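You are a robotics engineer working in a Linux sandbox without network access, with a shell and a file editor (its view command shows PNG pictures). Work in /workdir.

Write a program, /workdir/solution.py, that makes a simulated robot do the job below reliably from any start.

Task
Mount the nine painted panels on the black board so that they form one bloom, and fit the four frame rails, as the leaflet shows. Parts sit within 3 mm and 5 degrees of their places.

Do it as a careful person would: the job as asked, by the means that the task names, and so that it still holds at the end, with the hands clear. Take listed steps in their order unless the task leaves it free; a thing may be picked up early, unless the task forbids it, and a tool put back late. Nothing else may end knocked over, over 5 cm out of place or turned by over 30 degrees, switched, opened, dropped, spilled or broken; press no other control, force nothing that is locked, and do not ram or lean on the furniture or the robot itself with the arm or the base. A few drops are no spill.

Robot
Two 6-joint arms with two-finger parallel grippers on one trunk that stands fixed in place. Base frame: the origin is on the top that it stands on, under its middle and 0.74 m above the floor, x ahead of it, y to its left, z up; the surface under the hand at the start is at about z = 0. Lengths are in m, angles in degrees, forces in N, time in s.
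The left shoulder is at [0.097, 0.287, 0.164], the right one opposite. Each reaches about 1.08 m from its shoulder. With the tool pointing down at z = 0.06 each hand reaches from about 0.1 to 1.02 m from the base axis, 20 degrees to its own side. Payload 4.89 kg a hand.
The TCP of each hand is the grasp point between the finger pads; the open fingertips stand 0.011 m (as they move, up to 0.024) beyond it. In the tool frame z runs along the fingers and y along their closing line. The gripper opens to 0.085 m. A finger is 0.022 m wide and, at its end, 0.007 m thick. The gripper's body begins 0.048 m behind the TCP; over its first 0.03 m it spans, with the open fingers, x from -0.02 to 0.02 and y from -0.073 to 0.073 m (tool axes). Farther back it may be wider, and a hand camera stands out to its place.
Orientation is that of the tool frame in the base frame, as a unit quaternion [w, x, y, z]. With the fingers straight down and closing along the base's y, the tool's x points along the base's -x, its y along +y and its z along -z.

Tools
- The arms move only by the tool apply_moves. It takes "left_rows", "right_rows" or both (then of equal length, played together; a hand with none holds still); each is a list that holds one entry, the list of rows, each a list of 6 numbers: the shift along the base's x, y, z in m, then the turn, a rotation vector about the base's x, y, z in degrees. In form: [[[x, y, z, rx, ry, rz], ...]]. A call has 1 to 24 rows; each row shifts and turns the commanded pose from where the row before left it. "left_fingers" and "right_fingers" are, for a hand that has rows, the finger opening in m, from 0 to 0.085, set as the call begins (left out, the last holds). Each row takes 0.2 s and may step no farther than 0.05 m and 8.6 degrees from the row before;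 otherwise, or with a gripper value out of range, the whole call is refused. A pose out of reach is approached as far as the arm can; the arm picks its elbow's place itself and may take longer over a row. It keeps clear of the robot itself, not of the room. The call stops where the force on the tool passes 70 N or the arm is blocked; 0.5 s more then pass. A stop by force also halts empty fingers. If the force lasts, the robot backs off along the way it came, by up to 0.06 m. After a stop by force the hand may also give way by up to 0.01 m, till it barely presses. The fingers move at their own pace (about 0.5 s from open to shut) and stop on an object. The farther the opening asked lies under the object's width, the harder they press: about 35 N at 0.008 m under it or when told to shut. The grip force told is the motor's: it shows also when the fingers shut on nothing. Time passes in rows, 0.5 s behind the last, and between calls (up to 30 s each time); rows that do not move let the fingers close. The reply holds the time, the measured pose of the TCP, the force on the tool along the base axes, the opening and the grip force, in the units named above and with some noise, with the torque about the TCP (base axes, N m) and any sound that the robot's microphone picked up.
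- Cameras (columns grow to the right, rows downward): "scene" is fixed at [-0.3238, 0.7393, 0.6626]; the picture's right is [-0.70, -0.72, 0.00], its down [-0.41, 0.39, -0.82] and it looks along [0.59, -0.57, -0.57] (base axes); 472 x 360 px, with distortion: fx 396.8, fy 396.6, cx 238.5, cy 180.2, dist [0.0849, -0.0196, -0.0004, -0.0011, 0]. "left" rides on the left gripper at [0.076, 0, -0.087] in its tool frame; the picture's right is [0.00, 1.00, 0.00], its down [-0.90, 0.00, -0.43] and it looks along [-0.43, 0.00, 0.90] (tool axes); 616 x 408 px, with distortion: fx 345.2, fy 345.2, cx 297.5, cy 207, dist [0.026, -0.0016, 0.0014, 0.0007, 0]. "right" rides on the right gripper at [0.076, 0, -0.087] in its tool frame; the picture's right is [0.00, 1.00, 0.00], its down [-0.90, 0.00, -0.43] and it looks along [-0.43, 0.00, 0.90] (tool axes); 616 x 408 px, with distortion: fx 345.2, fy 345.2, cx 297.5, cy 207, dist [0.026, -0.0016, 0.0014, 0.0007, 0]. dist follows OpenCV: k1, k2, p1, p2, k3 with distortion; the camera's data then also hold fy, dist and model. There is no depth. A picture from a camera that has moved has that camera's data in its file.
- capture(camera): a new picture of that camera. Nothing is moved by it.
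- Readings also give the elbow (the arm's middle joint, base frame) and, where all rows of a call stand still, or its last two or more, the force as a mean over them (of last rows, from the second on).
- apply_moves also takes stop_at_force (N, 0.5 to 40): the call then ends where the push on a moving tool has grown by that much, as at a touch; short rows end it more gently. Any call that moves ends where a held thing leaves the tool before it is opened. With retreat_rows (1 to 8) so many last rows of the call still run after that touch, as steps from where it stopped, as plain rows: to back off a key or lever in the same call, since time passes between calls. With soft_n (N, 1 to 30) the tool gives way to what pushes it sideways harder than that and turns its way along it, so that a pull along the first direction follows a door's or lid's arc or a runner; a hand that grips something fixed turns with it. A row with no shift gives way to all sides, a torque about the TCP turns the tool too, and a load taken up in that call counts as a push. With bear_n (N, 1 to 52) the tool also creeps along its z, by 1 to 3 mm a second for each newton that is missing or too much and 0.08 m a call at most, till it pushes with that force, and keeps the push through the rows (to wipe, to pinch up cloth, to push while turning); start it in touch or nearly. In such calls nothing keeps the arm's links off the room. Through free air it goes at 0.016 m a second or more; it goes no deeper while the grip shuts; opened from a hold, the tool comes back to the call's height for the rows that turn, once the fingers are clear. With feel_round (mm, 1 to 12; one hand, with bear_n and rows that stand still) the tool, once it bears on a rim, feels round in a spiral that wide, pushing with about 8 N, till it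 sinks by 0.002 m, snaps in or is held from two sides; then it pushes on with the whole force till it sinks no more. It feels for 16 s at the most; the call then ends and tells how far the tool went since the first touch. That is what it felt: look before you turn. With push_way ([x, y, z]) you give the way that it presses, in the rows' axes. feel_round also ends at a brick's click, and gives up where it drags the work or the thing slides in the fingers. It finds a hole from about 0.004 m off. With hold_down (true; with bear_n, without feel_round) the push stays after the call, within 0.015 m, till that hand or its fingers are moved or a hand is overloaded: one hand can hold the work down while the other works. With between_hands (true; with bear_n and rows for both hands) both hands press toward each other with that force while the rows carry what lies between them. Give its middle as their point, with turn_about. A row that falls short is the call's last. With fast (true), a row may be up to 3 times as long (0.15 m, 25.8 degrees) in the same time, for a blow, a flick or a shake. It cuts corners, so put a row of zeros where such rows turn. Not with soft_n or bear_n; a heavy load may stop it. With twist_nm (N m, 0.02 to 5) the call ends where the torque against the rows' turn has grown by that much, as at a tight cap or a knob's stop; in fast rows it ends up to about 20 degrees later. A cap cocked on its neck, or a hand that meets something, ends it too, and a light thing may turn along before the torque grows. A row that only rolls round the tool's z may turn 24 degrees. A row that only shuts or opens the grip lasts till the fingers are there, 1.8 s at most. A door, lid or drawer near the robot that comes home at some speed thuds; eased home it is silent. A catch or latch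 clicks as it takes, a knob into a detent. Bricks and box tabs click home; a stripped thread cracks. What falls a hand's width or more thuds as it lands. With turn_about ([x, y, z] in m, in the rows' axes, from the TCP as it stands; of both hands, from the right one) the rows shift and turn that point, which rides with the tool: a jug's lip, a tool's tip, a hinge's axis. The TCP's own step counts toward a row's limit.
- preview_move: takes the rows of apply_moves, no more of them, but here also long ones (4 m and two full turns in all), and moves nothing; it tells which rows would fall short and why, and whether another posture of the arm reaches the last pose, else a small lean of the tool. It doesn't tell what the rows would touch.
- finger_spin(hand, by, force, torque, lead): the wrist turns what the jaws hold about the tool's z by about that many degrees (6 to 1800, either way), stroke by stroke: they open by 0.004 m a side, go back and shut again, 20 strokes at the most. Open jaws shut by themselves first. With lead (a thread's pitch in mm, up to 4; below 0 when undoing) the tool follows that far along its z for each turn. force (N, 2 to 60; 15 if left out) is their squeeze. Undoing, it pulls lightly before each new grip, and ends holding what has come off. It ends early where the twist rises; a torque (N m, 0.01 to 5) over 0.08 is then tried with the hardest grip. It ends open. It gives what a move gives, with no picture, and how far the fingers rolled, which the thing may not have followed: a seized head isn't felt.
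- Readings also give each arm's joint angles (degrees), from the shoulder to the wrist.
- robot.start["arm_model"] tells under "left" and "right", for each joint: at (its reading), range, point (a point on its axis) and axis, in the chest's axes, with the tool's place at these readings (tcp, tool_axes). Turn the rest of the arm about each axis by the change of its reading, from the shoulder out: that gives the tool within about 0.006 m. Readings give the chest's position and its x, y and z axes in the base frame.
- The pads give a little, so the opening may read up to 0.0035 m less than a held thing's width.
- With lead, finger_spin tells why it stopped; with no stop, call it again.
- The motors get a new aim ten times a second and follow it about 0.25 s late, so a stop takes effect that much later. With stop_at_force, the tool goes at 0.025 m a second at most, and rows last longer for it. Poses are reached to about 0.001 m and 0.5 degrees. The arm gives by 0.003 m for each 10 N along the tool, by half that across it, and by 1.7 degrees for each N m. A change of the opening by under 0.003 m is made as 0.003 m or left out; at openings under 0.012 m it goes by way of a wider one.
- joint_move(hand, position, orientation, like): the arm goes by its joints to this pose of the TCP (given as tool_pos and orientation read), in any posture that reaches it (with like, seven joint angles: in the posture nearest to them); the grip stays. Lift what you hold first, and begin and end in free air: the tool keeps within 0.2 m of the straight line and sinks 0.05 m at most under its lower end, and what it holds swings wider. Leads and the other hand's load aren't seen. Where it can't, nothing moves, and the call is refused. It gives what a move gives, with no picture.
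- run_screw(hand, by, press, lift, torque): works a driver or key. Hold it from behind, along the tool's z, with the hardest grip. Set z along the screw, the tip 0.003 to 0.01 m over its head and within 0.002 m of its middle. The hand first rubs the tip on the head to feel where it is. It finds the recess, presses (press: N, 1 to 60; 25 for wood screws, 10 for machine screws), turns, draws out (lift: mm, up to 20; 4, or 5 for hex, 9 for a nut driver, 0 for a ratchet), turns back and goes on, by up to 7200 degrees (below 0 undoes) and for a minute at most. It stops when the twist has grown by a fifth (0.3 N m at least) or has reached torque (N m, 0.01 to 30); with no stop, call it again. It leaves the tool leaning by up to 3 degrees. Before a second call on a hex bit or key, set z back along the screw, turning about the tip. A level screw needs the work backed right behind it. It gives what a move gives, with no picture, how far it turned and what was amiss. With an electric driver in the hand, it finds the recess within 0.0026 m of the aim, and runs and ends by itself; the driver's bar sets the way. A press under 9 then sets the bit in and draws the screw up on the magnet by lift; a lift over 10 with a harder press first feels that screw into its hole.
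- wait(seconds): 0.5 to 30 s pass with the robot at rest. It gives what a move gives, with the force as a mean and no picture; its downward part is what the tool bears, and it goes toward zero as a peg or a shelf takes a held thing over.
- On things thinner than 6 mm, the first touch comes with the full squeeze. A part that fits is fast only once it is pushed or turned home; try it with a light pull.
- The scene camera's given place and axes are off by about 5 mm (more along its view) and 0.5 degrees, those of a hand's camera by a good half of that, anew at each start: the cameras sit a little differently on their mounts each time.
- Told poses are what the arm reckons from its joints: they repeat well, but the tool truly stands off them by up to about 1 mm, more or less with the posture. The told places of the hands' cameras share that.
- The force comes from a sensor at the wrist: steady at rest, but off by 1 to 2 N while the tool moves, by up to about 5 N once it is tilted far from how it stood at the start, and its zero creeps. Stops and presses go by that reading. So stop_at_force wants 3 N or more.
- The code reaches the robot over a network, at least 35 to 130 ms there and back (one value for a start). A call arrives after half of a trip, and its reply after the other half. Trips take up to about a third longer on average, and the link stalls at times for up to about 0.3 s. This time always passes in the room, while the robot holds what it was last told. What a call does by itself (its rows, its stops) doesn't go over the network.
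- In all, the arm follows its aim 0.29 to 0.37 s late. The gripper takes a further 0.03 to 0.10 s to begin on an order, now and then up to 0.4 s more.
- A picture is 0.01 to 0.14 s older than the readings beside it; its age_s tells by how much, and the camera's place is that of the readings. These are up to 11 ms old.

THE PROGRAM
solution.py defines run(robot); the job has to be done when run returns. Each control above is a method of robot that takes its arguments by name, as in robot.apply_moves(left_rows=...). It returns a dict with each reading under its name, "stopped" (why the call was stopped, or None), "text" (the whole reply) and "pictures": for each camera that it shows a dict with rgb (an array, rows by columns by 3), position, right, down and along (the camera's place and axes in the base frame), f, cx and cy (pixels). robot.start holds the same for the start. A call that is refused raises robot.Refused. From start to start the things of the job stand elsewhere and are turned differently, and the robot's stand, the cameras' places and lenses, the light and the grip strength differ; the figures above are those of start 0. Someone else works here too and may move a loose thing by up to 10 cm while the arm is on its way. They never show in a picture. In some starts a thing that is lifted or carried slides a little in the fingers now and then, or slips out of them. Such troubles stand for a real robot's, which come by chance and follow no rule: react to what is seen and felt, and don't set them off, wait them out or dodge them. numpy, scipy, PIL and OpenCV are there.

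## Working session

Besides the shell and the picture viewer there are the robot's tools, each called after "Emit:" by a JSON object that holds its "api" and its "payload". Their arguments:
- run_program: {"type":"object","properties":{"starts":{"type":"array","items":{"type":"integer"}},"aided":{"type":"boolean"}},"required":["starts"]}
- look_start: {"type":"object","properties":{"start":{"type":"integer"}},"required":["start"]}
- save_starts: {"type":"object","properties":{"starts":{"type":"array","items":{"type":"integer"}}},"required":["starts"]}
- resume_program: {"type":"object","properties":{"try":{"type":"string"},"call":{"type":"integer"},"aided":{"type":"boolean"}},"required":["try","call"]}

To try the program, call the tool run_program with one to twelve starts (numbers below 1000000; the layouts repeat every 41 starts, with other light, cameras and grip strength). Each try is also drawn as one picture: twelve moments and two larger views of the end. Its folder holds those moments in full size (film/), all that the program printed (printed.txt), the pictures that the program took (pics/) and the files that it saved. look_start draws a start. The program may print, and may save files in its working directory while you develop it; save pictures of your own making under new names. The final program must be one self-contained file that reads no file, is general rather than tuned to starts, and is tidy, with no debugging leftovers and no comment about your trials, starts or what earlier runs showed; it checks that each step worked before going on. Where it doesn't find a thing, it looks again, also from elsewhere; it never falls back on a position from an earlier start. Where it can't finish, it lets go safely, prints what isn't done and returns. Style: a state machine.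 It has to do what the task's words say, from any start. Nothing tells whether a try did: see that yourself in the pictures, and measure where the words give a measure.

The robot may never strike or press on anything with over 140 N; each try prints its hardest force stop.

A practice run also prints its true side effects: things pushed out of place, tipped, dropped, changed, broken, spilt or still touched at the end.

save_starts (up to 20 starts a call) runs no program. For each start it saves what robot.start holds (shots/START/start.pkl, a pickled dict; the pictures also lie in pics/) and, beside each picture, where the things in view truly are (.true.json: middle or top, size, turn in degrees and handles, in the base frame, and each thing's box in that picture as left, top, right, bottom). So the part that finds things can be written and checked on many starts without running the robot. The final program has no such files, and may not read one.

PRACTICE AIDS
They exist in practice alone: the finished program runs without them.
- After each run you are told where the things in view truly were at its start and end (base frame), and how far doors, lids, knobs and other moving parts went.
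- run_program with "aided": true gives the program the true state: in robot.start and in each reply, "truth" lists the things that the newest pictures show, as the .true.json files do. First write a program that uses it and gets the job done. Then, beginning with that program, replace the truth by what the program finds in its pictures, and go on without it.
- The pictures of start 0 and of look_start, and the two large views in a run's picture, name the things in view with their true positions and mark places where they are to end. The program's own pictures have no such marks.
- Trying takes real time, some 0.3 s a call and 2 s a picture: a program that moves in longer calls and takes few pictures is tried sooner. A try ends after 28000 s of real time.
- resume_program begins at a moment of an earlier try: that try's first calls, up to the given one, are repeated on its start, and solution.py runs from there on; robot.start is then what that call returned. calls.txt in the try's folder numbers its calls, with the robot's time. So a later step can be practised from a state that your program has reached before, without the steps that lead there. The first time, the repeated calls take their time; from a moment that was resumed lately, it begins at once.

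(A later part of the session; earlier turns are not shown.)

Emit:
{"api": "run_program", "payload": {"starts": [1,8,17,33,32,40,21,29], "aided": true}}

```text
start 1: the program ran to its end; ended at 71 s after 38 calls; force stops 0; side effects: none; picture: runs/019_start1/film.png
truly, at the start (base frame, m): painted panel middle [0.489, 0.815, 0.009], turned 11.0 degrees; painted panel middle [0.159, 0.746, 0.009], turned -135.0 degrees; painted panel middle [0.282, 0.6, 0.009], turned -144.0 degrees; painted panel middle [0.405, 0.619, 0.009], turned -176.0 degrees; painted panel middle [0.5, 0.439, 0.009], turned -98.0 degrees; painted panel middle [0.352, 0.709, 0.009], turned 73.0 degrees; painted panel middle [0.502, 0.628, 0.009], turned 34.0 degrees; painted panel middle [0.335, 0.806, 0.009], turned -4.0 degrees; painted panel middle [0.151, 0.539, 0.009], turned -125.0 degrees; short frame rail middle [0.339, 0.269, 0.011], turned 178.0 degrees; long frame rail middle [0.382, 0.215, 0.011], turned 6.0 degrees; short frame rail middle [0.451, 0.154, 0.011], turned 2.0 degrees; long frame rail middle [0.266, 0.071, 0.011], turned -10.0 degrees; poured clock face middle [0.337, -0.03, 0.034], turned -70.0 degrees; drying puck middle [0.337, -0.03, 0.015], turned -90.0 degrees; back board middle [0.332, 0.43, 0.016], turned -90.0 degrees
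truly, at the end (base frame, m): painted panel middle [0.489, 0.815, 0.009], turned 11.0 degrees; painted panel middle [0.159, 0.746, 0.009], turned -135.0 degrees; painted panel middle [0.282, 0.6, 0.009], turned -144.0 degrees; painted panel middle [0.405, 0.619, 0.009], turned -176.0 degrees; painted panel middle [0.5, 0.439, 0.009], turned -98.0 degrees; painted panel middle [0.352, 0.709, 0.009], turned 73.0 degrees; painted panel middle [0.502, 0.628, 0.009], turned 34.0 degrees; painted panel middle [0.335, 0.806, 0.009], turned -4.0 degrees; painted panel middle [0.151, 0.539, 0.009], turned -125.0 degrees; short frame rail middle [0.339, 0.269, 0.011], turned 178.0 degrees; long frame rail middle [0.382, 0.215, 0.011], turned 6.0 degrees; short frame rail middle [0.451, 0.154, 0.011], turned 2.0 degrees; long frame rail middle [0.266, 0.071, 0.011], turned -10.0 degrees; poured clock face middle [0.337, -0.03, 0.034], turned -70.0 degrees; back board middle [0.332, 0.43, 0.016], turned -90.0 degrees
38 calls 70.8 s; misses 0 presses 0 | survey: the left arm did not get through: out of reach / Not done: panel 1, panel 2, panel 3, panel 4, panel 5, panel 6, panel 7, panel 8, panel 9,
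['   2    33s cpu16.9 find_board>calibrate missing panel 9,long rail leaflet [array([-2.5, -0.1])]', 'survey: the left arm did not get through: out of reach']

start 8: the program ran to its end; ended at 70 s after 37 calls; force stops 0; side effects: none; picture: runs/019_start8/film.png
truly, at the start (base frame, m): painted panel middle [0.322, 0.789, 0.009], turned -98.0 degrees; painted panel middle [0.163, 0.562, 0.009], turned 11.0 degrees; painted panel middle [0.367, 0.906, 0.009], turned -113.0 degrees; painted panel middle [0.386, 0.982, 0.009], turned -122.0 degrees; painted panel middle [0.141, 0.773, 0.009], turned 58.0 degrees; painted panel middle [0.585, 0.761, 0.009], turned -6.0 degrees; painted panel middle [0.45, 0.722, 0.009], turned -25.0 degrees; painted panel middle [0.137, 0.935, 0.009], turned 87.0 degrees; painted panel middle [0.131, 0.688, 0.009], turned 40.0 degrees; short frame rail middle [0.29, 0.358, 0.011], turned 2.0 degrees; long frame rail middle [0.325, 0.314, 0.011], turned 1.0 degrees; short frame rail middle [0.405, 0.239, 0.011], turned 14.0 degrees; long frame rail middle [0.414, 0.137, 0.011], turned -179.0 degrees; poured clock face middle [0.337, 0.07, 0.034], turned -70.0 degrees; clock leaflet middle [0.646, -0.15, 0.133], turned -90.0 degrees; clock case middle [0.357, -0.15, 0.021], turned -90.0 degrees
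truly, at the end (base frame, m): painted panel middle [0.322, 0.789, 0.009], turned -98.0 degrees; painted panel middle [0.163, 0.562, 0.009], turned 11.0 degrees; painted panel middle [0.367, 0.906, 0.009], turned -113.0 degrees; painted panel middle [0.386, 0.982, 0.009], turned -122.0 degrees; painted panel middle [0.141, 0.773, 0.009], turned 58.0 degrees; painted panel middle [0.585, 0.761, 0.009], turned -6.0 degrees; painted panel middle [0.45, 0.722, 0.009], turned -25.0 degrees; painted panel middle [0.137, 0.935, 0.009], turned 87.0 degrees; painted panel middle [0.131, 0.688, 0.009], turned 40.0 degrees; short frame rail middle [0.29, 0.358, 0.011], turned 2.0 degrees; long frame rail middle [0.325, 0.314, 0.011], turned 1.0 degrees; short frame rail middle [0.405, 0.239, 0.011], turned 14.0 degrees; long frame rail middle [0.414, 0.137, 0.011], turned -179.0 degrees; framing leaflet middle [0.665, 0.439, 0.133], turned -87.0 degrees; poured clock face middle [0.337, 0.07, 0.034], turned -70.0 degrees; drying puck middle [0.337, 0.07, 0.015], turned -90.0 degrees
37 calls 69.4 s; misses 0 presses 0 | Not done: panel 1, panel 2, panel 3, panel 4, panel 5, panel 6, panel 7, panel 8, panel 9,
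['   2    17s cpu 9.9 find_board>calibrate missing panel 2,panel 4,panel 5,panel 6,panel 8,panel 9,short rail,long rail leaflet [array([ 3.7, -7.6])]', '  10    69s cpu15.2 survey><lambda> missing long rail']

start 17: the program ran to its end; ended at 25 s after 14 calls; force stops 0; side effects: none; picture: runs/019_start17/film.png
truly, at the start (base frame, m): painted panel middle [0.5, 0.545, 0.009], turned -152.0 degrees; painted panel middle [0.44, 0.612, 0.009], turned 2.0 degrees; painted panel middle [0.276, 0.699, 0.009], turned 170.0 degrees; painted panel middle [0.183, 0.888, 0.009], turned -53.0 degrees; painted panel middle [0.169, 0.592, 0.009], turned 157.0 degrees; painted panel middle [0.431, 0.718, 0.009], turned -175.0 degrees; painted panel middle [0.178, 0.715, 0.009], turned -26.0 degrees; painted panel middle [0.493, 0.83, 0.009], turned 14.0 degrees; painted panel middle [0.359, 0.761, 0.009], turned -141.0 degrees; short frame rail middle [0.327, 0.252, 0.011], turned 7.0 degrees; long frame rail middle [0.332, 0.203, 0.011], turned 0.0 degrees; short frame rail middle [0.386, 0.154, 0.011], turned -1.0 degrees; long frame rail middle [0.423, 0.109, 0.011], turned 179.0 degrees; poured clock face middle [0.337, -0.03, 0.034], turned -70.0 degrees; clock leaflet middle [0.646, -0.25, 0.133], turned -90.0 degrees
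truly, at the end (base frame, m): painted panel middle [0.5, 0.545, 0.009], turned -152.0 degrees; painted panel middle [0.44, 0.612, 0.009], turned 2.0 degrees; painted panel middle [0.276, 0.699, 0.009], turned 170.0 degrees; painted panel middle [0.183, 0.888, 0.009], turned -53.0 degrees; painted panel middle [0.169, 0.592, 0.009], turned 157.0 degrees; painted panel middle [0.431, 0.718, 0.009], turned -175.0 degrees; painted panel middle [0.178, 0.715, 0.009], turned -26.0 degrees; painted panel middle [0.493, 0.83, 0.009], turned 14.0 degrees; painted panel middle [0.359, 0.761, 0.009], turned -141.0 degrees; short frame rail middle [0.327, 0.252, 0.011], turned 7.0 degrees; long frame rail middle [0.332, 0.203, 0.011], turned 0.0 degrees; short frame rail middle [0.386, 0.154, 0.011], turned -1.0 degrees; long frame rail middle [0.423, 0.109, 0.011], turned 179.0 degrees; poured clock face middle [0.337, -0.03, 0.034], turned -70.0 degrees; back board middle [0.332, 0.43, 0.016], turned -90.0 degrees; drying puck middle [0.337, -0.03, 0.015], turned -90.0 degrees
14 calls 24.5 s; misses 0 presses 0 | Not done: panel 1, panel 2, panel 3, panel 4, panel 5, panel 6, panel 7, panel 8, panel 9,
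['   2    17s cpu 7.0 find_board>calibrate missing panel 4,panel 5,panel 7 leaflet [array([1.3, 3.8])]', '  10    24s cpu 1.3 survey><lambda> missing ']

start 33: the program ran to its end; ended at 34 s after 18 calls; force stops 0; side effects: none; picture: runs/019_start33/film.png
truly, at the start (base frame, m): painted panel middle [0.251, 0.811, 0.009], turned 127.0 degrees; painted panel middle [0.386, 0.925, 0.009], turned 100.0 degrees; painted panel middle [0.064, 0.628, 0.009], turned -178.0 degrees; painted panel middle [0.389, 0.838, 0.009], turned -99.0 degrees; painted panel middle [0.538, 0.822, 0.009], turned -180.0 degrees; painted panel middle [0.406, 0.725, 0.009], turned 83.0 degrees; painted panel middle [0.095, 0.791, 0.009], turned 116.0 degrees; painted panel middle [0.135, 0.894, 0.009], turned -71.0 degrees; painted panel middle [0.493, 0.744, 0.009], turned 110.0 degrees; short frame rail middle [0.346, 0.366, 0.011], turned -164.0 degrees; long frame rail middle [0.267, 0.294, 0.011], turned -2.0 degrees; short frame rail middle [0.318, 0.22, 0.011], turned 2.0 degrees; poured clock face middle [0.337, 0.07, 0.034], turned -70.0 degrees; clock leaflet middle [0.646, -0.15, 0.133], turned -90.0 degrees; clock case middle [0.357, -0.15, 0.021], turned -90.0 degrees; clock movement middle [0.421, -0.314, 0.027], turned -8.0 degrees
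truly, at the end (base frame, m): painted panel middle [0.251, 0.811, 0.009], turned 127.0 degrees; painted panel middle [0.386, 0.925, 0.009], turned 100.0 degrees; painted panel middle [0.064, 0.628, 0.009], turned -178.0 degrees; painted panel middle [0.389, 0.838, 0.009], turned -99.0 degrees; painted panel middle [0.538, 0.822, 0.009], turned -180.0 degrees; painted panel middle [0.406, 0.725, 0.009], turned 83.0 degrees; painted panel middle [0.095, 0.791, 0.009], turned 116.0 degrees; painted panel middle [0.135, 0.894, 0.009], turned -71.0 degrees; painted panel middle [0.493, 0.744, 0.009], turned 110.0 degrees; short frame rail middle [0.346, 0.366, 0.011], turned -164.0 degrees; long frame rail middle [0.267, 0.294, 0.011], turned -2.0 degrees; short frame rail middle [0.318, 0.22, 0.011], turned 2.0 degrees; long frame rail middle [0.194, 0.183, 0.011], turned 0.0 degrees; back board middle [0.332, 0.53, 0.016], turned -90.0 degrees; poured clock face middle [0.337, 0.07, 0.034], turned -70.0 degrees; drying puck middle [0.337, 0.07, 0.015], turned -90.0 degrees
18 calls 34.3 s; misses 0 presses 0 | Not done: panel 1, panel 2, panel 3, panel 4, panel 5, panel 6, panel 7, panel 8, panel 9,
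['   2    19s cpu10.5 find_board>calibrate missing panel 1,panel 3,panel 7,panel 8 leaflet [array([ 2.6, -1.8])]', '  10    34s cpu 2.2 survey><lambda> missing ']

start 32: the program ran to its end; ended at 54 s after 34 calls; force stops 0; side effects: none; picture: runs/019_start32/film.png
truly, at the start (base frame, m): painted panel middle [0.221, 0.171, 0.009], turned 92.0 degrees; painted panel middle [0.215, 0.427, 0.009], turned -84.0 degrees; painted panel middle [0.296, 0.269, 0.009], turned -16.0 degrees; painted panel middle [0.307, 0.407, 0.009], turned 143.0 degrees; painted panel middle [0.534, 0.218, 0.009], turned 162.0 degrees; painted panel middle [0.106, 0.091, 0.009], turned 16.0 degrees; painted panel middle [0.313, 0.193, 0.009], turned 6.0 degrees; painted panel middle [0.013, 0.135, 0.009], turned 137.0 degrees; painted panel middle [0.403, 0.232, 0.009], turned 80.0 degrees; short frame rail middle [0.287, -0.206, 0.011], turned -10.0 degrees; long frame rail middle [0.087, -0.072, 0.011], turned -83.0 degrees; short frame rail middle [0.262, -0.317, 0.011], turned 4.0 degrees; long frame rail middle [0.297, -0.399, 0.011], turned -174.0 degrees; framing leaflet middle [0.576, -0.074, 0.133], turned -76.0 degrees; back board middle [0.282, -0.02, 0.016], turned -90.0 degrees
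truly, at the end (base frame, m): painted panel middle [0.221, 0.171, 0.009], turned 92.0 degrees; painted panel middle [0.215, 0.427, 0.009], turned -84.0 degrees; painted panel middle [0.296, 0.269, 0.009], turned -16.0 degrees; painted panel middle [0.534, 0.218, 0.009], turned 162.0 degrees; painted panel middle [0.106, 0.091, 0.009], turned 16.0 degrees; painted panel middle [0.313, 0.193, 0.009], turned 6.0 degrees; painted panel middle [0.013, 0.135, 0.009], turned 137.0 degrees; painted panel middle [0.403, 0.232, 0.009], turned 80.0 degrees; short frame rail middle [0.287, -0.206, 0.011], turned -10.0 degrees; long frame rail middle [0.087, -0.072, 0.011], turned -83.0 degrees; short frame rail middle [0.262, -0.317, 0.011], turned 4.0 degrees; long frame rail middle [0.297, -0.399, 0.011], turned -174.0 degrees; framing leaflet middle [0.576, -0.074, 0.133], turned -76.0 degrees; back board middle [0.282, -0.02, 0.016], turned -90.0 degrees; poured clock face middle [0.287, -0.48, 0.034], turned -70.0 degrees
34 calls 54.1 s; misses 0 presses 0 | Not done: panel 1, panel 2, panel 3, panel 4, panel 5, panel 6, panel 7, panel 8, panel 9,
['   2    15s cpu 7.3 find_board>calibrate missing clock face,panel 8,short rail,short rail,long rail,long rail leaflet [array([-0.7,  7.6])]', '  10    54s cpu14.6 survey><lambda> missing short rail']

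start 40: the program ran to its end; ended at 50 s after 30 calls; force stops 0; side effects: none; picture: runs/019_start40/film.png
truly, at the start (base frame, m): painted panel middle [0.29, 0.349, 0.009], turned 31.0 degrees; painted panel middle [0.377, 0.358, 0.009], turned 46.0 degrees; painted panel middle [0.475, 0.089, 0.009], turned 164.0 degrees; painted panel middle [0.113, -0.044, 0.009], turned 170.0 degrees; painted panel middle [0.218, 0.178, 0.009], turned -129.0 degrees; painted panel middle [0.273, 0.097, 0.009], turned -171.0 degrees; painted panel middle [0.163, 0.087, 0.009], turned -40.0 degrees; painted panel middle [0.308, 0.206, 0.009], turned 59.0 degrees; short frame rail middle [0.33, -0.239, 0.011], turned 10.0 degrees; long frame rail middle [0.301, -0.307, 0.011], turned -1.0 degrees; short frame rail middle [0.336, -0.369, 0.011], turned 5.0 degrees; long frame rail middle [0.452, -0.447, 0.011], turned -173.0 degrees; framing leaflet middle [0.682, -0.005, 0.133], turned -90.0 degrees; clock leaflet middle [0.646, -0.75, 0.133], turned -90.0 degrees; back board middle [0.332, -0.07, 0.016], turned -90.0 degrees; poured clock face middle [0.337, -0.53, 0.034], turned -70.0 degrees
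truly, at the end (base frame, m): painted panel middle [0.29, 0.349, 0.009], turned 31.0 degrees; painted panel middle [0.377, 0.358, 0.009], turned 46.0 degrees; painted panel middle [0.475, 0.089, 0.009], turned 164.0 degrees; painted panel middle [0.385, 0.103, 0.009], turned -166.0 degrees; painted panel middle [0.218, 0.178, 0.009], turned -129.0 degrees; painted panel middle [0.273, 0.097, 0.009], turned -171.0 degrees; painted panel middle [0.163, 0.087, 0.009], turned -40.0 degrees; painted panel middle [0.308, 0.206, 0.009], turned 59.0 degrees; short frame rail middle [0.33, -0.239, 0.011], turned 10.0 degrees; long frame rail middle [0.301, -0.307, 0.011], turned -1.0 degrees; short frame rail middle [0.336, -0.369, 0.011], turned 5.0 degrees; long frame rail middle [0.452, -0.447, 0.011], turned -173.0 degrees; framing leaflet middle [0.682, -0.005, 0.133], turned -90.0 degrees; poured clock face middle [0.337, -0.53, 0.034], turned -70.0 degrees; back board middle [0.332, -0.07, 0.016], turned -90.0 degrees
30 calls 50.0 s; misses 0 presses 0 | Not done: panel 1, panel 2, panel 3, panel 4, panel 5, panel 6, panel 7, panel 8, panel 9,
['   2    23s cpu 9.5 find_board>calibrate missing clock face,short rail,short rail,long rail,long rail leaflet [array([-0.9, -2.4])]', '  14    50s cpu11.5 survey><lambda> missing short rail']

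start 21: the program ran to its end; ended at 61 s after 38 calls; force stops 0; side effects: none; picture: runs/019_start21/film.png
truly, at the start (base frame, m): painted panel middle [0.308, 0.391, 0.009], turned 1.0 degrees; painted panel middle [0.077, 0.224, 0.009], turned -122.0 degrees; painted panel middle [0.377, 0.174, 0.009], turned -50.0 degrees; painted panel middle [0.25, 0.164, 0.009], turned 0.0 degrees; painted panel middle [0.135, -0.095, 0.009], turned 57.0 degrees; painted panel middle [0.112, 0.083, 0.009], turned -17.0 degrees; painted panel middle [0.368, 0.246, 0.009], turned -169.0 degrees; painted panel middle [0.506, 0.263, 0.009], turned 171.0 degrees; painted panel middle [0.273, 0.306, 0.009], turned 178.0 degrees; short frame rail middle [0.295, -0.246, 0.011], turned 7.0 degrees; long frame rail middle [0.349, -0.307, 0.011], turned 2.0 degrees; short frame rail middle [0.48, -0.103, 0.011], turned 84.0 degrees; long frame rail middle [0.35, -0.372, 0.011], turned 175.0 degrees; framing leaflet middle [0.654, -0.181, 0.133], turned -90.0 degrees
truly, at the end (base frame, m): painted panel middle [0.308, 0.391, 0.009], turned 1.0 degrees; painted panel middle [0.077, 0.224, 0.009], turned -122.0 degrees; painted panel middle [0.377, 0.174, 0.009], turned -50.0 degrees; painted panel middle [0.25, 0.164, 0.009], turned 0.0 degrees; painted panel middle [0.135, -0.095, 0.009], turned 57.0 degrees; painted panel middle [0.112, 0.083, 0.009], turned -17.0 degrees; painted panel middle [0.368, 0.246, 0.009], turned -169.0 degrees; painted panel middle [0.506, 0.263, 0.009], turned 171.0 degrees; painted panel middle [0.273, 0.306, 0.009], turned 178.0 degrees; short frame rail middle [0.295, -0.246, 0.011], turned 7.0 degrees; long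 frame rail middle [0.349, -0.307, 0.011], turned 2.0 degrees; short frame rail middle [0.48, -0.103, 0.011], turned 84.0 degrees; long frame rail middle [0.35, -0.372, 0.011], turned 175.0 degrees; framing leaflet middle [0.654, -0.181, 0.133], turned -90.0 degrees; poured clock face middle [0.337, -0.53, 0.034], turned -70.0 degrees; back board middle [0.332, -0.07, 0.016], turned -90.0 degrees
38 calls 60.6 s; misses 0 presses 0 | Not done: panel 1, panel 2, panel 3, panel 4, panel 5, panel 6, panel 7, panel 8, panel 9,
['   2    17s cpu 7.2 find_board>calibrate missing clock face,panel 9,short rail,short rail,long rail,long rail leaflet [array([-0.5, -0.6])]', '  10    61s cpu14.5 survey><lambda> missing short rail,long rail,long rail']

start 29: the program ran to its end; ended at 34 s after 18 calls; force stops 0; side effects: none; picture: runs/019_start29/film.png
truly, at the start (base frame, m): painted panel middle [0.234, 0.587, 0.009], turned -133.0 degrees; painted panel middle [0.316, 0.344, 0.009], turned -37.0 degrees; painted panel middle [0.364, 0.559, 0.009], turned -147.0 degrees; painted panel middle [0.207, 0.307, 0.009], turned -178.0 degrees; painted panel middle [0.286, 0.442, 0.009], turned 13.0 degrees; painted panel middle [0.439, 0.304, 0.009], turned -83.0 degrees; painted panel middle [0.187, 0.443, 0.009], turned 64.0 degrees; painted panel middle [0.46, 0.474, 0.009], turned -45.0 degrees; short frame rail middle [0.129, 0.058, 0.011], turned -81.0 degrees; long frame rail middle [0.322, -0.088, 0.011], turned 9.0 degrees; short frame rail middle [0.28, -0.149, 0.011], turned 0.0 degrees; long frame rail middle [0.267, -0.188, 0.011], turned -2.0 degrees; framing leaflet middle [0.591, 0.195, 0.133], turned -94.0 degrees; back board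 middle [0.282, 0.13, 0.016], turned -90.0 degrees
truly, at the end (base frame, m): painted panel middle [0.234, 0.587, 0.009], turned -133.0 degrees; painted panel middle [0.087, 0.296, 0.009], turned -83.0 degrees; painted panel middle [0.316, 0.344, 0.009], turned -37.0 degrees; painted panel middle [0.364, 0.559, 0.009], turned -147.0 degrees; painted panel middle [0.207, 0.307, 0.009], turned -178.0 degrees; painted panel middle [0.286, 0.442, 0.009], turned 13.0 degrees; painted panel middle [0.439, 0.304, 0.009], turned -83.0 degrees; painted panel middle [0.187, 0.443, 0.009], turned 64.0 degrees; painted panel middle [0.46, 0.474, 0.009], turned -45.0 degrees; short frame rail middle [0.129, 0.058, 0.011], turned -81.0 degrees; long frame rail middle [0.322, -0.088, 0.011], turned 9.0 degrees; short frame rail middle [0.28, -0.149, 0.011], turned 0.0 degrees; long frame rail middle [0.267, -0.188, 0.011], turned -2.0 degrees; poured clock face middle [0.287, -0.33, 0.034], turned -70.0 degrees; drying puck middle [0.287, -0.33, 0.015], turned -90.0 degrees; clock case middle [0.307, -0.55, 0.021], turned -90.0 degrees
18 calls 33.5 s; misses 0 presses 0 | Not done: panel 1, panel 2, panel 3, panel 4, panel 5, panel 6, panel 7, panel 8, panel 9,
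['   2    16s cpu10.8 find_board>calibrate missing clock face,panel 1,panel 8,long rail leaflet [array([ 1.2, -7.7])]', '  10    34s cpu 3.6 survey><lambda> missing ']
```

```bash
cd /workdir && ls && wc -l src/*.py && ls runs | tail -30
```

```text
pics
runs
shots
solution.py
src
start0
tools
v
   148 src/a_geometry.py
   158 src/b_models.py
   363 src/c_vision.py
   182 src/d_arm.py
   251 src/e_scene.py
   236 src/f_motion.py
   294 src/g_grasps.py
   425 src/h_job.py
  2057 total
007_start4
008_start4
009_start4
010_start3
011_start15
011_start5
012_start15
012_start3
012_start4
012_start5
013_start15
014_start15
015_start15
015_start3
015_start4
015_start5
016_start4
017_start8
018_start15
018_start24
018_start37
018_start4
019_start1
019_start17
019_start21
019_start29
019_start32
019_start33
019_start40
019_start8
```

```bash
cd /workdir && cat src/a_geometry.py src/b_models.py
```

```text
"""Mounts nine painted panels and four frame rails on the black board of the "Framed Bloom" kit.

The hand cameras find the parts by fitting models of them, and are calibrated on the board.
A state machine then takes the parts in the leaflet's order and checks each step.
Lengths are in metres, angles in degrees, and poses are 4 x 4 matrices in the base frame.
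"""
import base64
import itertools
from dataclasses import dataclass

import cv2
import numpy as np
from scipy.optimize import least_squares
from scipy.spatial import ConvexHull
from scipy.spatial.transform import Rotation

# ---------------------------------------------------------------- geometry

X_AXIS, Y_AXIS, UP = np.eye(3)


def pose(shift=(0, 0, 0), turn=(0, 0, 0)):
    """Pose, or stack of poses, from a shift and a rotation vector."""
    shift, turn = np.broadcast_arrays(np.asarray(shift, float), np.asarray(turn, float))
    result = np.tile(np.eye(4), shift.shape[:-1] + (1, 1))
    result[..., :3, :3] = Rotation.from_rotvec(np.radians(turn)).as_matrix()
    result[..., :3, 3] = shift
    return result


def flat_pose(x, y, z, yaw):
    x, y, z, yaw = np.broadcast_arrays(x, y, z, yaw)
    return pose(np.stack([x, y, z], -1), yaw[..., None] * UP)


def shifted(frame, shift):
    result = frame.copy()
    result[..., :3, 3] += shift
    return result


def inverse(frame):
    return np.linalg.inv(frame)


def rotate(frame, vectors):
    return vectors @ np.swapaxes(frame[..., :3, :3], -1, -2)


def apply(frame, points):
    return rotate(frame, points) + frame[..., None, :3, 3]


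def turn_between(start, end):
    """Rotation vector, about the base axes, that turns one pose into another."""
    return Rotation.from_matrix(rotate(start, end[..., :3, :3])).as_rotvec(degrees=True)


def gap_between(start, end):
    return norm(end[..., :3, 3] - start[..., :3, 3]), norm(turn_between(start, end))


def yaw_of(frame):
    return np.degrees(np.arctan2(frame[1, 0], frame[0, 0]))


def tilt_of(frame):
    return np.degrees(np.arccos(np.clip(frame[2, 2], -1, 1)))


def norm(vectors):
    return np.linalg.norm(vectors, axis=-1)


def unit(vectors):
    return vectors / np.maximum(norm(vectors), 1e-12)[..., None]


def dot(a, b):
    return (a * b).sum(-1)


def grid(*axes):
    return np.stack(np.meshgrid(*axes, indexing="ij"), -1).reshape(-1, len(axes)).astype(float)


def spread(low, high, step):
    """Middles of equal cells, about one step wide, between two bounds."""
    count = max(1, round((high - low) / step))
    return low + (np.arange(count) + 0.5) * (high - low) / count


def circle(radius, z, count):
    angle = np.arange(count) * 2 * np.pi / count
    return np.c_[radius * np.cos(angle), radius * np.sin(angle), np.full(count, z)]


def segment_distances(first, second):
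    """Distances between all segments (..., n, 2, 3) and all segments (..., m, 2, 3)."""
    u = (first[..., 1, :] - first[..., 0, :])[..., :, None, :]
    v = (second[..., 1, :] - second[..., 0, :])[..., None, :, :]
    w = first[..., :, None, 0, :] - second[..., None, :, 0, :]
    uu, vv, uv, uw, vw = dot(u, u) + 1e-12, dot(v, v) + 1e-12, dot(u, v), dot(u, w), dot(v, w)
    s = np.clip((uv * vw - uw * vv) / (uu * vv - uv * uv + 1e-14), 0, 1)
    t = np.clip((uv * s + vw) / vv, 0, 1)
    s = np.clip((uv * t - uw) / uu, 0, 1)
    return norm(w + s[..., None] * u - t[..., None] * v)


@dataclass
class Solid:
    """Convex body: its corners, and its faces as outward normals with offsets."""
    corners: np.ndarray
    normals: np.ndarray
    offsets: np.ndarray

    @staticmethod
    def around(points):
        points = np.asarray(points, float)
        planes = ConvexHull(points).equations
        planes = planes[np.unique(planes.round(5) + 0.0, axis=0, return_index=True)[1]]
        return Solid(points, planes[:, :3], planes[:, 3])

    @staticmethod
    def box(xs, ys, zs):
        return Solid.around(grid(xs, ys, zs))

    def at(self, frame):
        normals = rotate(frame, self.normals)
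        return Solid(apply(frame, self.corners), normals, self.offsets - normals @ frame[:3, 3])

    def distance(self, points):
        """Signed distance; beside edges and corners it errs on the near side."""
        return (points @ self.normals.T + self.offsets).max(-1)

    def hides(self, points, eye, margin=-0.0002):
        """Which points have this body, grown by the margin, between them and the eye."""
        outside = points @ self.normals.T + self.offsets - margin
        rate = (eye - points) @ self.normals.T
        crossing = -outside / np.where(np.abs(rate) < 1e-12, 1e-12, rate)
        enter = np.where(rate <= -1e-12, crossing, 0).max(-1)
        leave = np.where(rate > -1e-12, crossing, 1).min(-1)
        return np.maximum(enter, 0) < np.minimum(leave, 1)

    def edges(self):
        on_face = np.abs(self.corners @ self.normals.T + self.offsets) < 1e-6
        pairs = itertools.combinations(range(len(self.corners)), 2)
        return [self.corners[[a, b]] for a, b in pairs if (on_face[a] & on_face[b]).sum() >= 2]


# ---------------------------------------------------------------- models of the things

# Board frame: x runs from the near row to the far row of the leaflet's top view, y to its left.
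BOARD_HALF = np.array([0.107, 0.114])
BOARD_TOP, BLOCK_TOP, PIN_TOP = 0.009, 0.019, 0.031
PINS = BOARD_HALF - 0.009
ROWS = ((0.0555, 0.043), (-0.005, 0.054), (-0.0605, 0.033))         # middle, depth
COLUMNS = ((0.065, 0.038), (0.005, 0.058), (-0.06, 0.048))          # middle, width
PANEL_GAP, PANEL_HEIGHT, PANEL_WALL = 0.012, 0.018, 0.0075
RAIL_WIDTH, RAIL_HEIGHT, RAIL_LAP, HOLE_RADIUS = 0.018, 0.022, 0.0185, 0.0035
CLOCK_RADIUS, CLOCK_HEIGHTS = 0.085, (0.03, 0.038)
LEAFLET_HALF, LEAFLET_HEIGHT, LEAFLET_RIDGE = np.array([0.0965, 0.21]), 0.265, 0.0885

TABLE_RGB = np.array([140.0, 160.0, 128.0])
BOARD_RGB, BLOCK_RGB, RAIL_RGB = (50, 48, 48), (188, 158, 108), (150, 117, 74)
PAPER_RGB, CLOCK_RGB = (178, 176, 168), (38, 58, 88)
PAINT_BLURS = np.array([0.0007, 0.0012, 0.0019, 0.003])

# The bloom as the leaflet shows it from above, without the gaps: a WebP picture, one pixel a millimetre.
BLOOM = """
@BLOOM@
"""


@dataclass(eq=False)
class Model:
    """What a thing looks like: solids, points on its edges, and coloured points on its faces."""
    name: str
    solids: list
    edge_points: np.ndarray
    edge_ways: np.ndarray
    edge_normals: np.ndarray            # the two faces that meet at each edge point
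    skin_points: np.ndarray
    skin_normals: np.ndarray
    skin_colours: np.ndarray            # one set for each of PAINT_BLURS
    half: np.ndarray
    crease_weight: float = 0.6          # of edges between two faces in view, against outline edges
    patterned: bool = False
    mottle: float = 1.0                 # how far its colours may stray, in clear differences
    turn_range: float = 360.0
    turn_step: float = 12.0


def edge_samples(solid, step, wanted=lambda middle: True, shortest=0.008):
    """Rows of point, direction and the two face normals, along the edges of a solid."""
    rows = []
    for start, end in solid.edges():
        length = norm(end - start)
        on_edge = np.abs(solid.normals @ (start + end) / 2 + solid.offsets) < 1e-6
        if length >= shortest:
            points = start + spread(0.001, length - 0.001, step)[:, None] * unit(end - start)
            rows += [[point, unit(end - start), *solid.normals[on_edge][:2]] for point in points if wanted(point)]
    return rows


def ring_samples(middle, radius, count):
    return [[middle + point, unit(np.cross(UP, point)), UP, -UP] for point in circle(radius, 0, count)]


def build_model(name, solids, edges, patches, half, **traits):
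    """Patches are (points, normal, colour); the colour is one for all, or one for each blur and point."""
    edges = np.array(edges)
    normals = np.vstack([np.broadcast_to(normal, points.shape) for points, normal, _ in patches])
    colours = np.concatenate([np.broadcast_to(colour, (len(PAINT_BLURS),) + points.shape)
                              for points, _, colour in patches], 1)
    return Model(name, solids, edges[:, 0], edges[:, 1], edges[:, 2:], np.vstack([patch[0] for patch in patches]),
                 normals, colour_features(colours), np.array(half), **traits)


def panel_model(bloom, row, column):
    depth, width = ROWS[row][1], COLUMNS[column][1]
    top, left = (round(1000 * sum(size for _, size in cells)) for cells in (ROWS[:row], COLUMNS[:column]))
    paint = bloom[top:top + round(1000 * depth), left:left + round(1000 * width)]
    half = np.array([depth, width, PANEL_HEIGHT]) / 2
    box = Solid.box(*np.c_[-half, half])
    points = grid(*(spread(-h + 0.002, h - 0.002, 0.003) for h in half[:2]), (half[2],))
    pixels = (1000 * (half[:2] - points[:, :2]) - 0.5)[:, ::-1]
    colours = [sample(cv2.GaussianBlur(paint, (0, 0), 1000 * blur), pixels) for blur in PAINT_BLURS]
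    return build_model(f"panel {3 * row + column + 1}", [box], edge_samples(box, 0.004), [(points, UP, colours)],
                       half, patterned=True)


def rail_model(name, length, tabs_up):
    """A bar with half-lapped ends; its tabs lie at the top or at the bottom."""
    half = np.array([length, RAIL_WIDTH, RAIL_HEIGHT]) / 2
    shoulder, sides = half[0] - RAIL_LAP, (-half[1], half[1])
    tab_top = half[2] if tabs_up else 0.0
    body = Solid.box((-shoulder, shoulder), sides, (-half[2], half[2]))
    tabs = Solid.box((-half[0], half[0]), sides, (tab_top - half[2], tab_top))
    edges = edge_samples(body, 0.006, lambda p: abs(p[0]) < shoulder - 1e-4)
    edges += edge_samples(body, 0.002, lambda p: abs(p[0]) > shoulder - 1e-4 and (p[2] > 0) != tabs_up)
    edges += edge_samples(tabs, 0.002, lambda p: abs(p[0]) > shoulder)
    for end in (-1, 1):
        edges += ring_samples(np.array([end * (half[0] - 0.009), 0, tab_top]), HOLE_RADIUS, 14)
    patches = [(grid(spread(-shoulder, shoulder, 0.008), (-0.005, 0, 0.005), (half[2],)), UP, RAIL_RGB),
               (grid(np.outer((-1, 1), half[0] - np.array([0.003, 0.014])).ravel(), (-0.006, 0.006), (tab_top,)),
                UP, RAIL_RGB)]
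    return build_model(name, [body, tabs], edges, patches, half, turn_range=180.0, turn_step=3.0)


def board_model():
    slab = Solid.box(*np.c_[-BOARD_HALF, BOARD_HALF], (0, BOARD_TOP))
    blocks = []
    for (x, depth), (y, width) in itertools.product(ROWS, COLUMNS):
        half = np.array([depth, width]) / 2 - PANEL_WALL
        levels = ((half, BOARD_TOP), (half, BLOCK_TOP - 0.0035), (half - 0.0025, BLOCK_TOP))
        blocks.append(Solid.around(np.vstack([grid(*np.c_[-h, h], (z,)) for h, z in levels]) + [x, y, 0]))
    pins = [Solid.around(np.vstack([circle(0.003, z, 8) for z in (BOARD_TOP, PIN_TOP)]) + [x, y, 0])
            for x, y in grid(*np.c_[-PINS, PINS])]
    cleats = [Solid.box((s * 0.1075, s * 0.1235), (y - 0.015, y + 0.015), (0, 0.007))
              for s in (-1, 1) for y in (-0.0685, 0.0685)]
    cleats += [Solid.box((-0.015, 0.015), (s * 0.1145, s * 0.1305), (0, 0.007)) for s in (-1, 1)]
    edges = edge_samples(slab, 0.008, shortest=0.1) + sum((edge_samples(block, 0.005) for block in blocks), [])
    points = grid(*(spread(-h, h, 0.012) for h in BOARD_HALF), (BLOCK_TOP - 0.0005,))
    to_block = np.min([block.distance(points) for block in blocks], 0)
    patches = [(points[to_block < 0] + 0.0005 * UP, UP, BLOCK_RGB),
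               (points[to_block > 0.008] * [1, 1, 0] + BOARD_TOP * UP, UP, BOARD_RGB)]
    return build_model("board", [slab] + blocks + pins + cleats, edges, patches, np.r_[BOARD_HALF, BOARD_TOP],
                       crease_weight=0.0, patterned=True, turn_step=5.0)


def clock_model():
    """The raised clock face of the neighbouring kit, which may overhang a rail."""
    low, high = CLOCK_HEIGHTS
    disc = Solid.around(np.vstack([circle(CLOCK_RADIUS + 0.001, z, 24) for z in (low, high)]))
    puck = Solid.around(np.vstack([circle(0.042, z, 12) for z in (0, low)]))
    patches = [(np.vstack([circle(0.078, high, 24), circle(0.064, high, 24)]), UP, CLOCK_RGB),
               (circle(0.015, high, 8), UP, (112, 122, 122))]
    return build_model("clock face", [disc, puck], ring_samples(high * UP, CLOCK_RADIUS, 60), patches,
                       (CLOCK_RADIUS, CLOCK_RADIUS, high), mottle=2.2, turn_range=1.0)


def leaflet_model():
    """A card that leans back from its front edge, which lies towards -x."""
    depth, width = LEAFLET_HALF
    tent = Solid.around(np.vstack([grid((-depth, depth), (-width, width), (0,)),
                                   grid((LEAFLET_RIDGE, depth), (-width, width), (LEAFLET_HEIGHT,))]))
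    slope = unit(np.array([LEAFLET_RIDGE + depth, 0, LEAFLET_HEIGHT]))
    facing = np.cross(slope, [0, 1, 0])
    on_face = lambda ups, ys: np.array([[-depth, y, 0] + up * slope for up, y in grid(ups, ys)])
    along, ups = spread(-width, width, 0.015), spread(0, 0.12, 0.015)
    edges = [[point, (0, 1, 0), facing, -UP] for point in on_face((0,), along)]
    edges += [[point, slope, facing, -facing] for point in on_face(ups, (-width, width))]
    patches = [(on_face((0.008,), along), facing, PAPER_RGB),
               (on_face(ups, (-width + 0.007, width - 0.007)), facing, PAPER_RGB),
               (grid((-depth - 0.012,), along, (0,)), UP, TABLE_RGB),
               (grid((-depth - 0.005, -depth + 0.01), (-width - 0.015, width + 0.015), (0,)), UP, TABLE_RGB)]
    return build_model("leaflet", [tent], edges, patches, (depth, width, LEAFLET_HEIGHT), turn_step=3.0)


def kit_models():
    """The nine panels by row and column, and the two kinds of rail."""
    picture = cv2.imdecode(np.frombuffer(base64.b64decode(BLOOM), np.uint8), cv2.IMREAD_COLOR)
    bloom = picture[..., ::-1].astype(np.float32)
    panels = {cell: panel_model(bloom, *cell) for cell in itertools.product(range(3), repeat=2)}
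    return panels, rail_model("short rail", 2 * BOARD_HALF[0], False), rail_model("long rail", 2 * BOARD_HALF[1], True)
```

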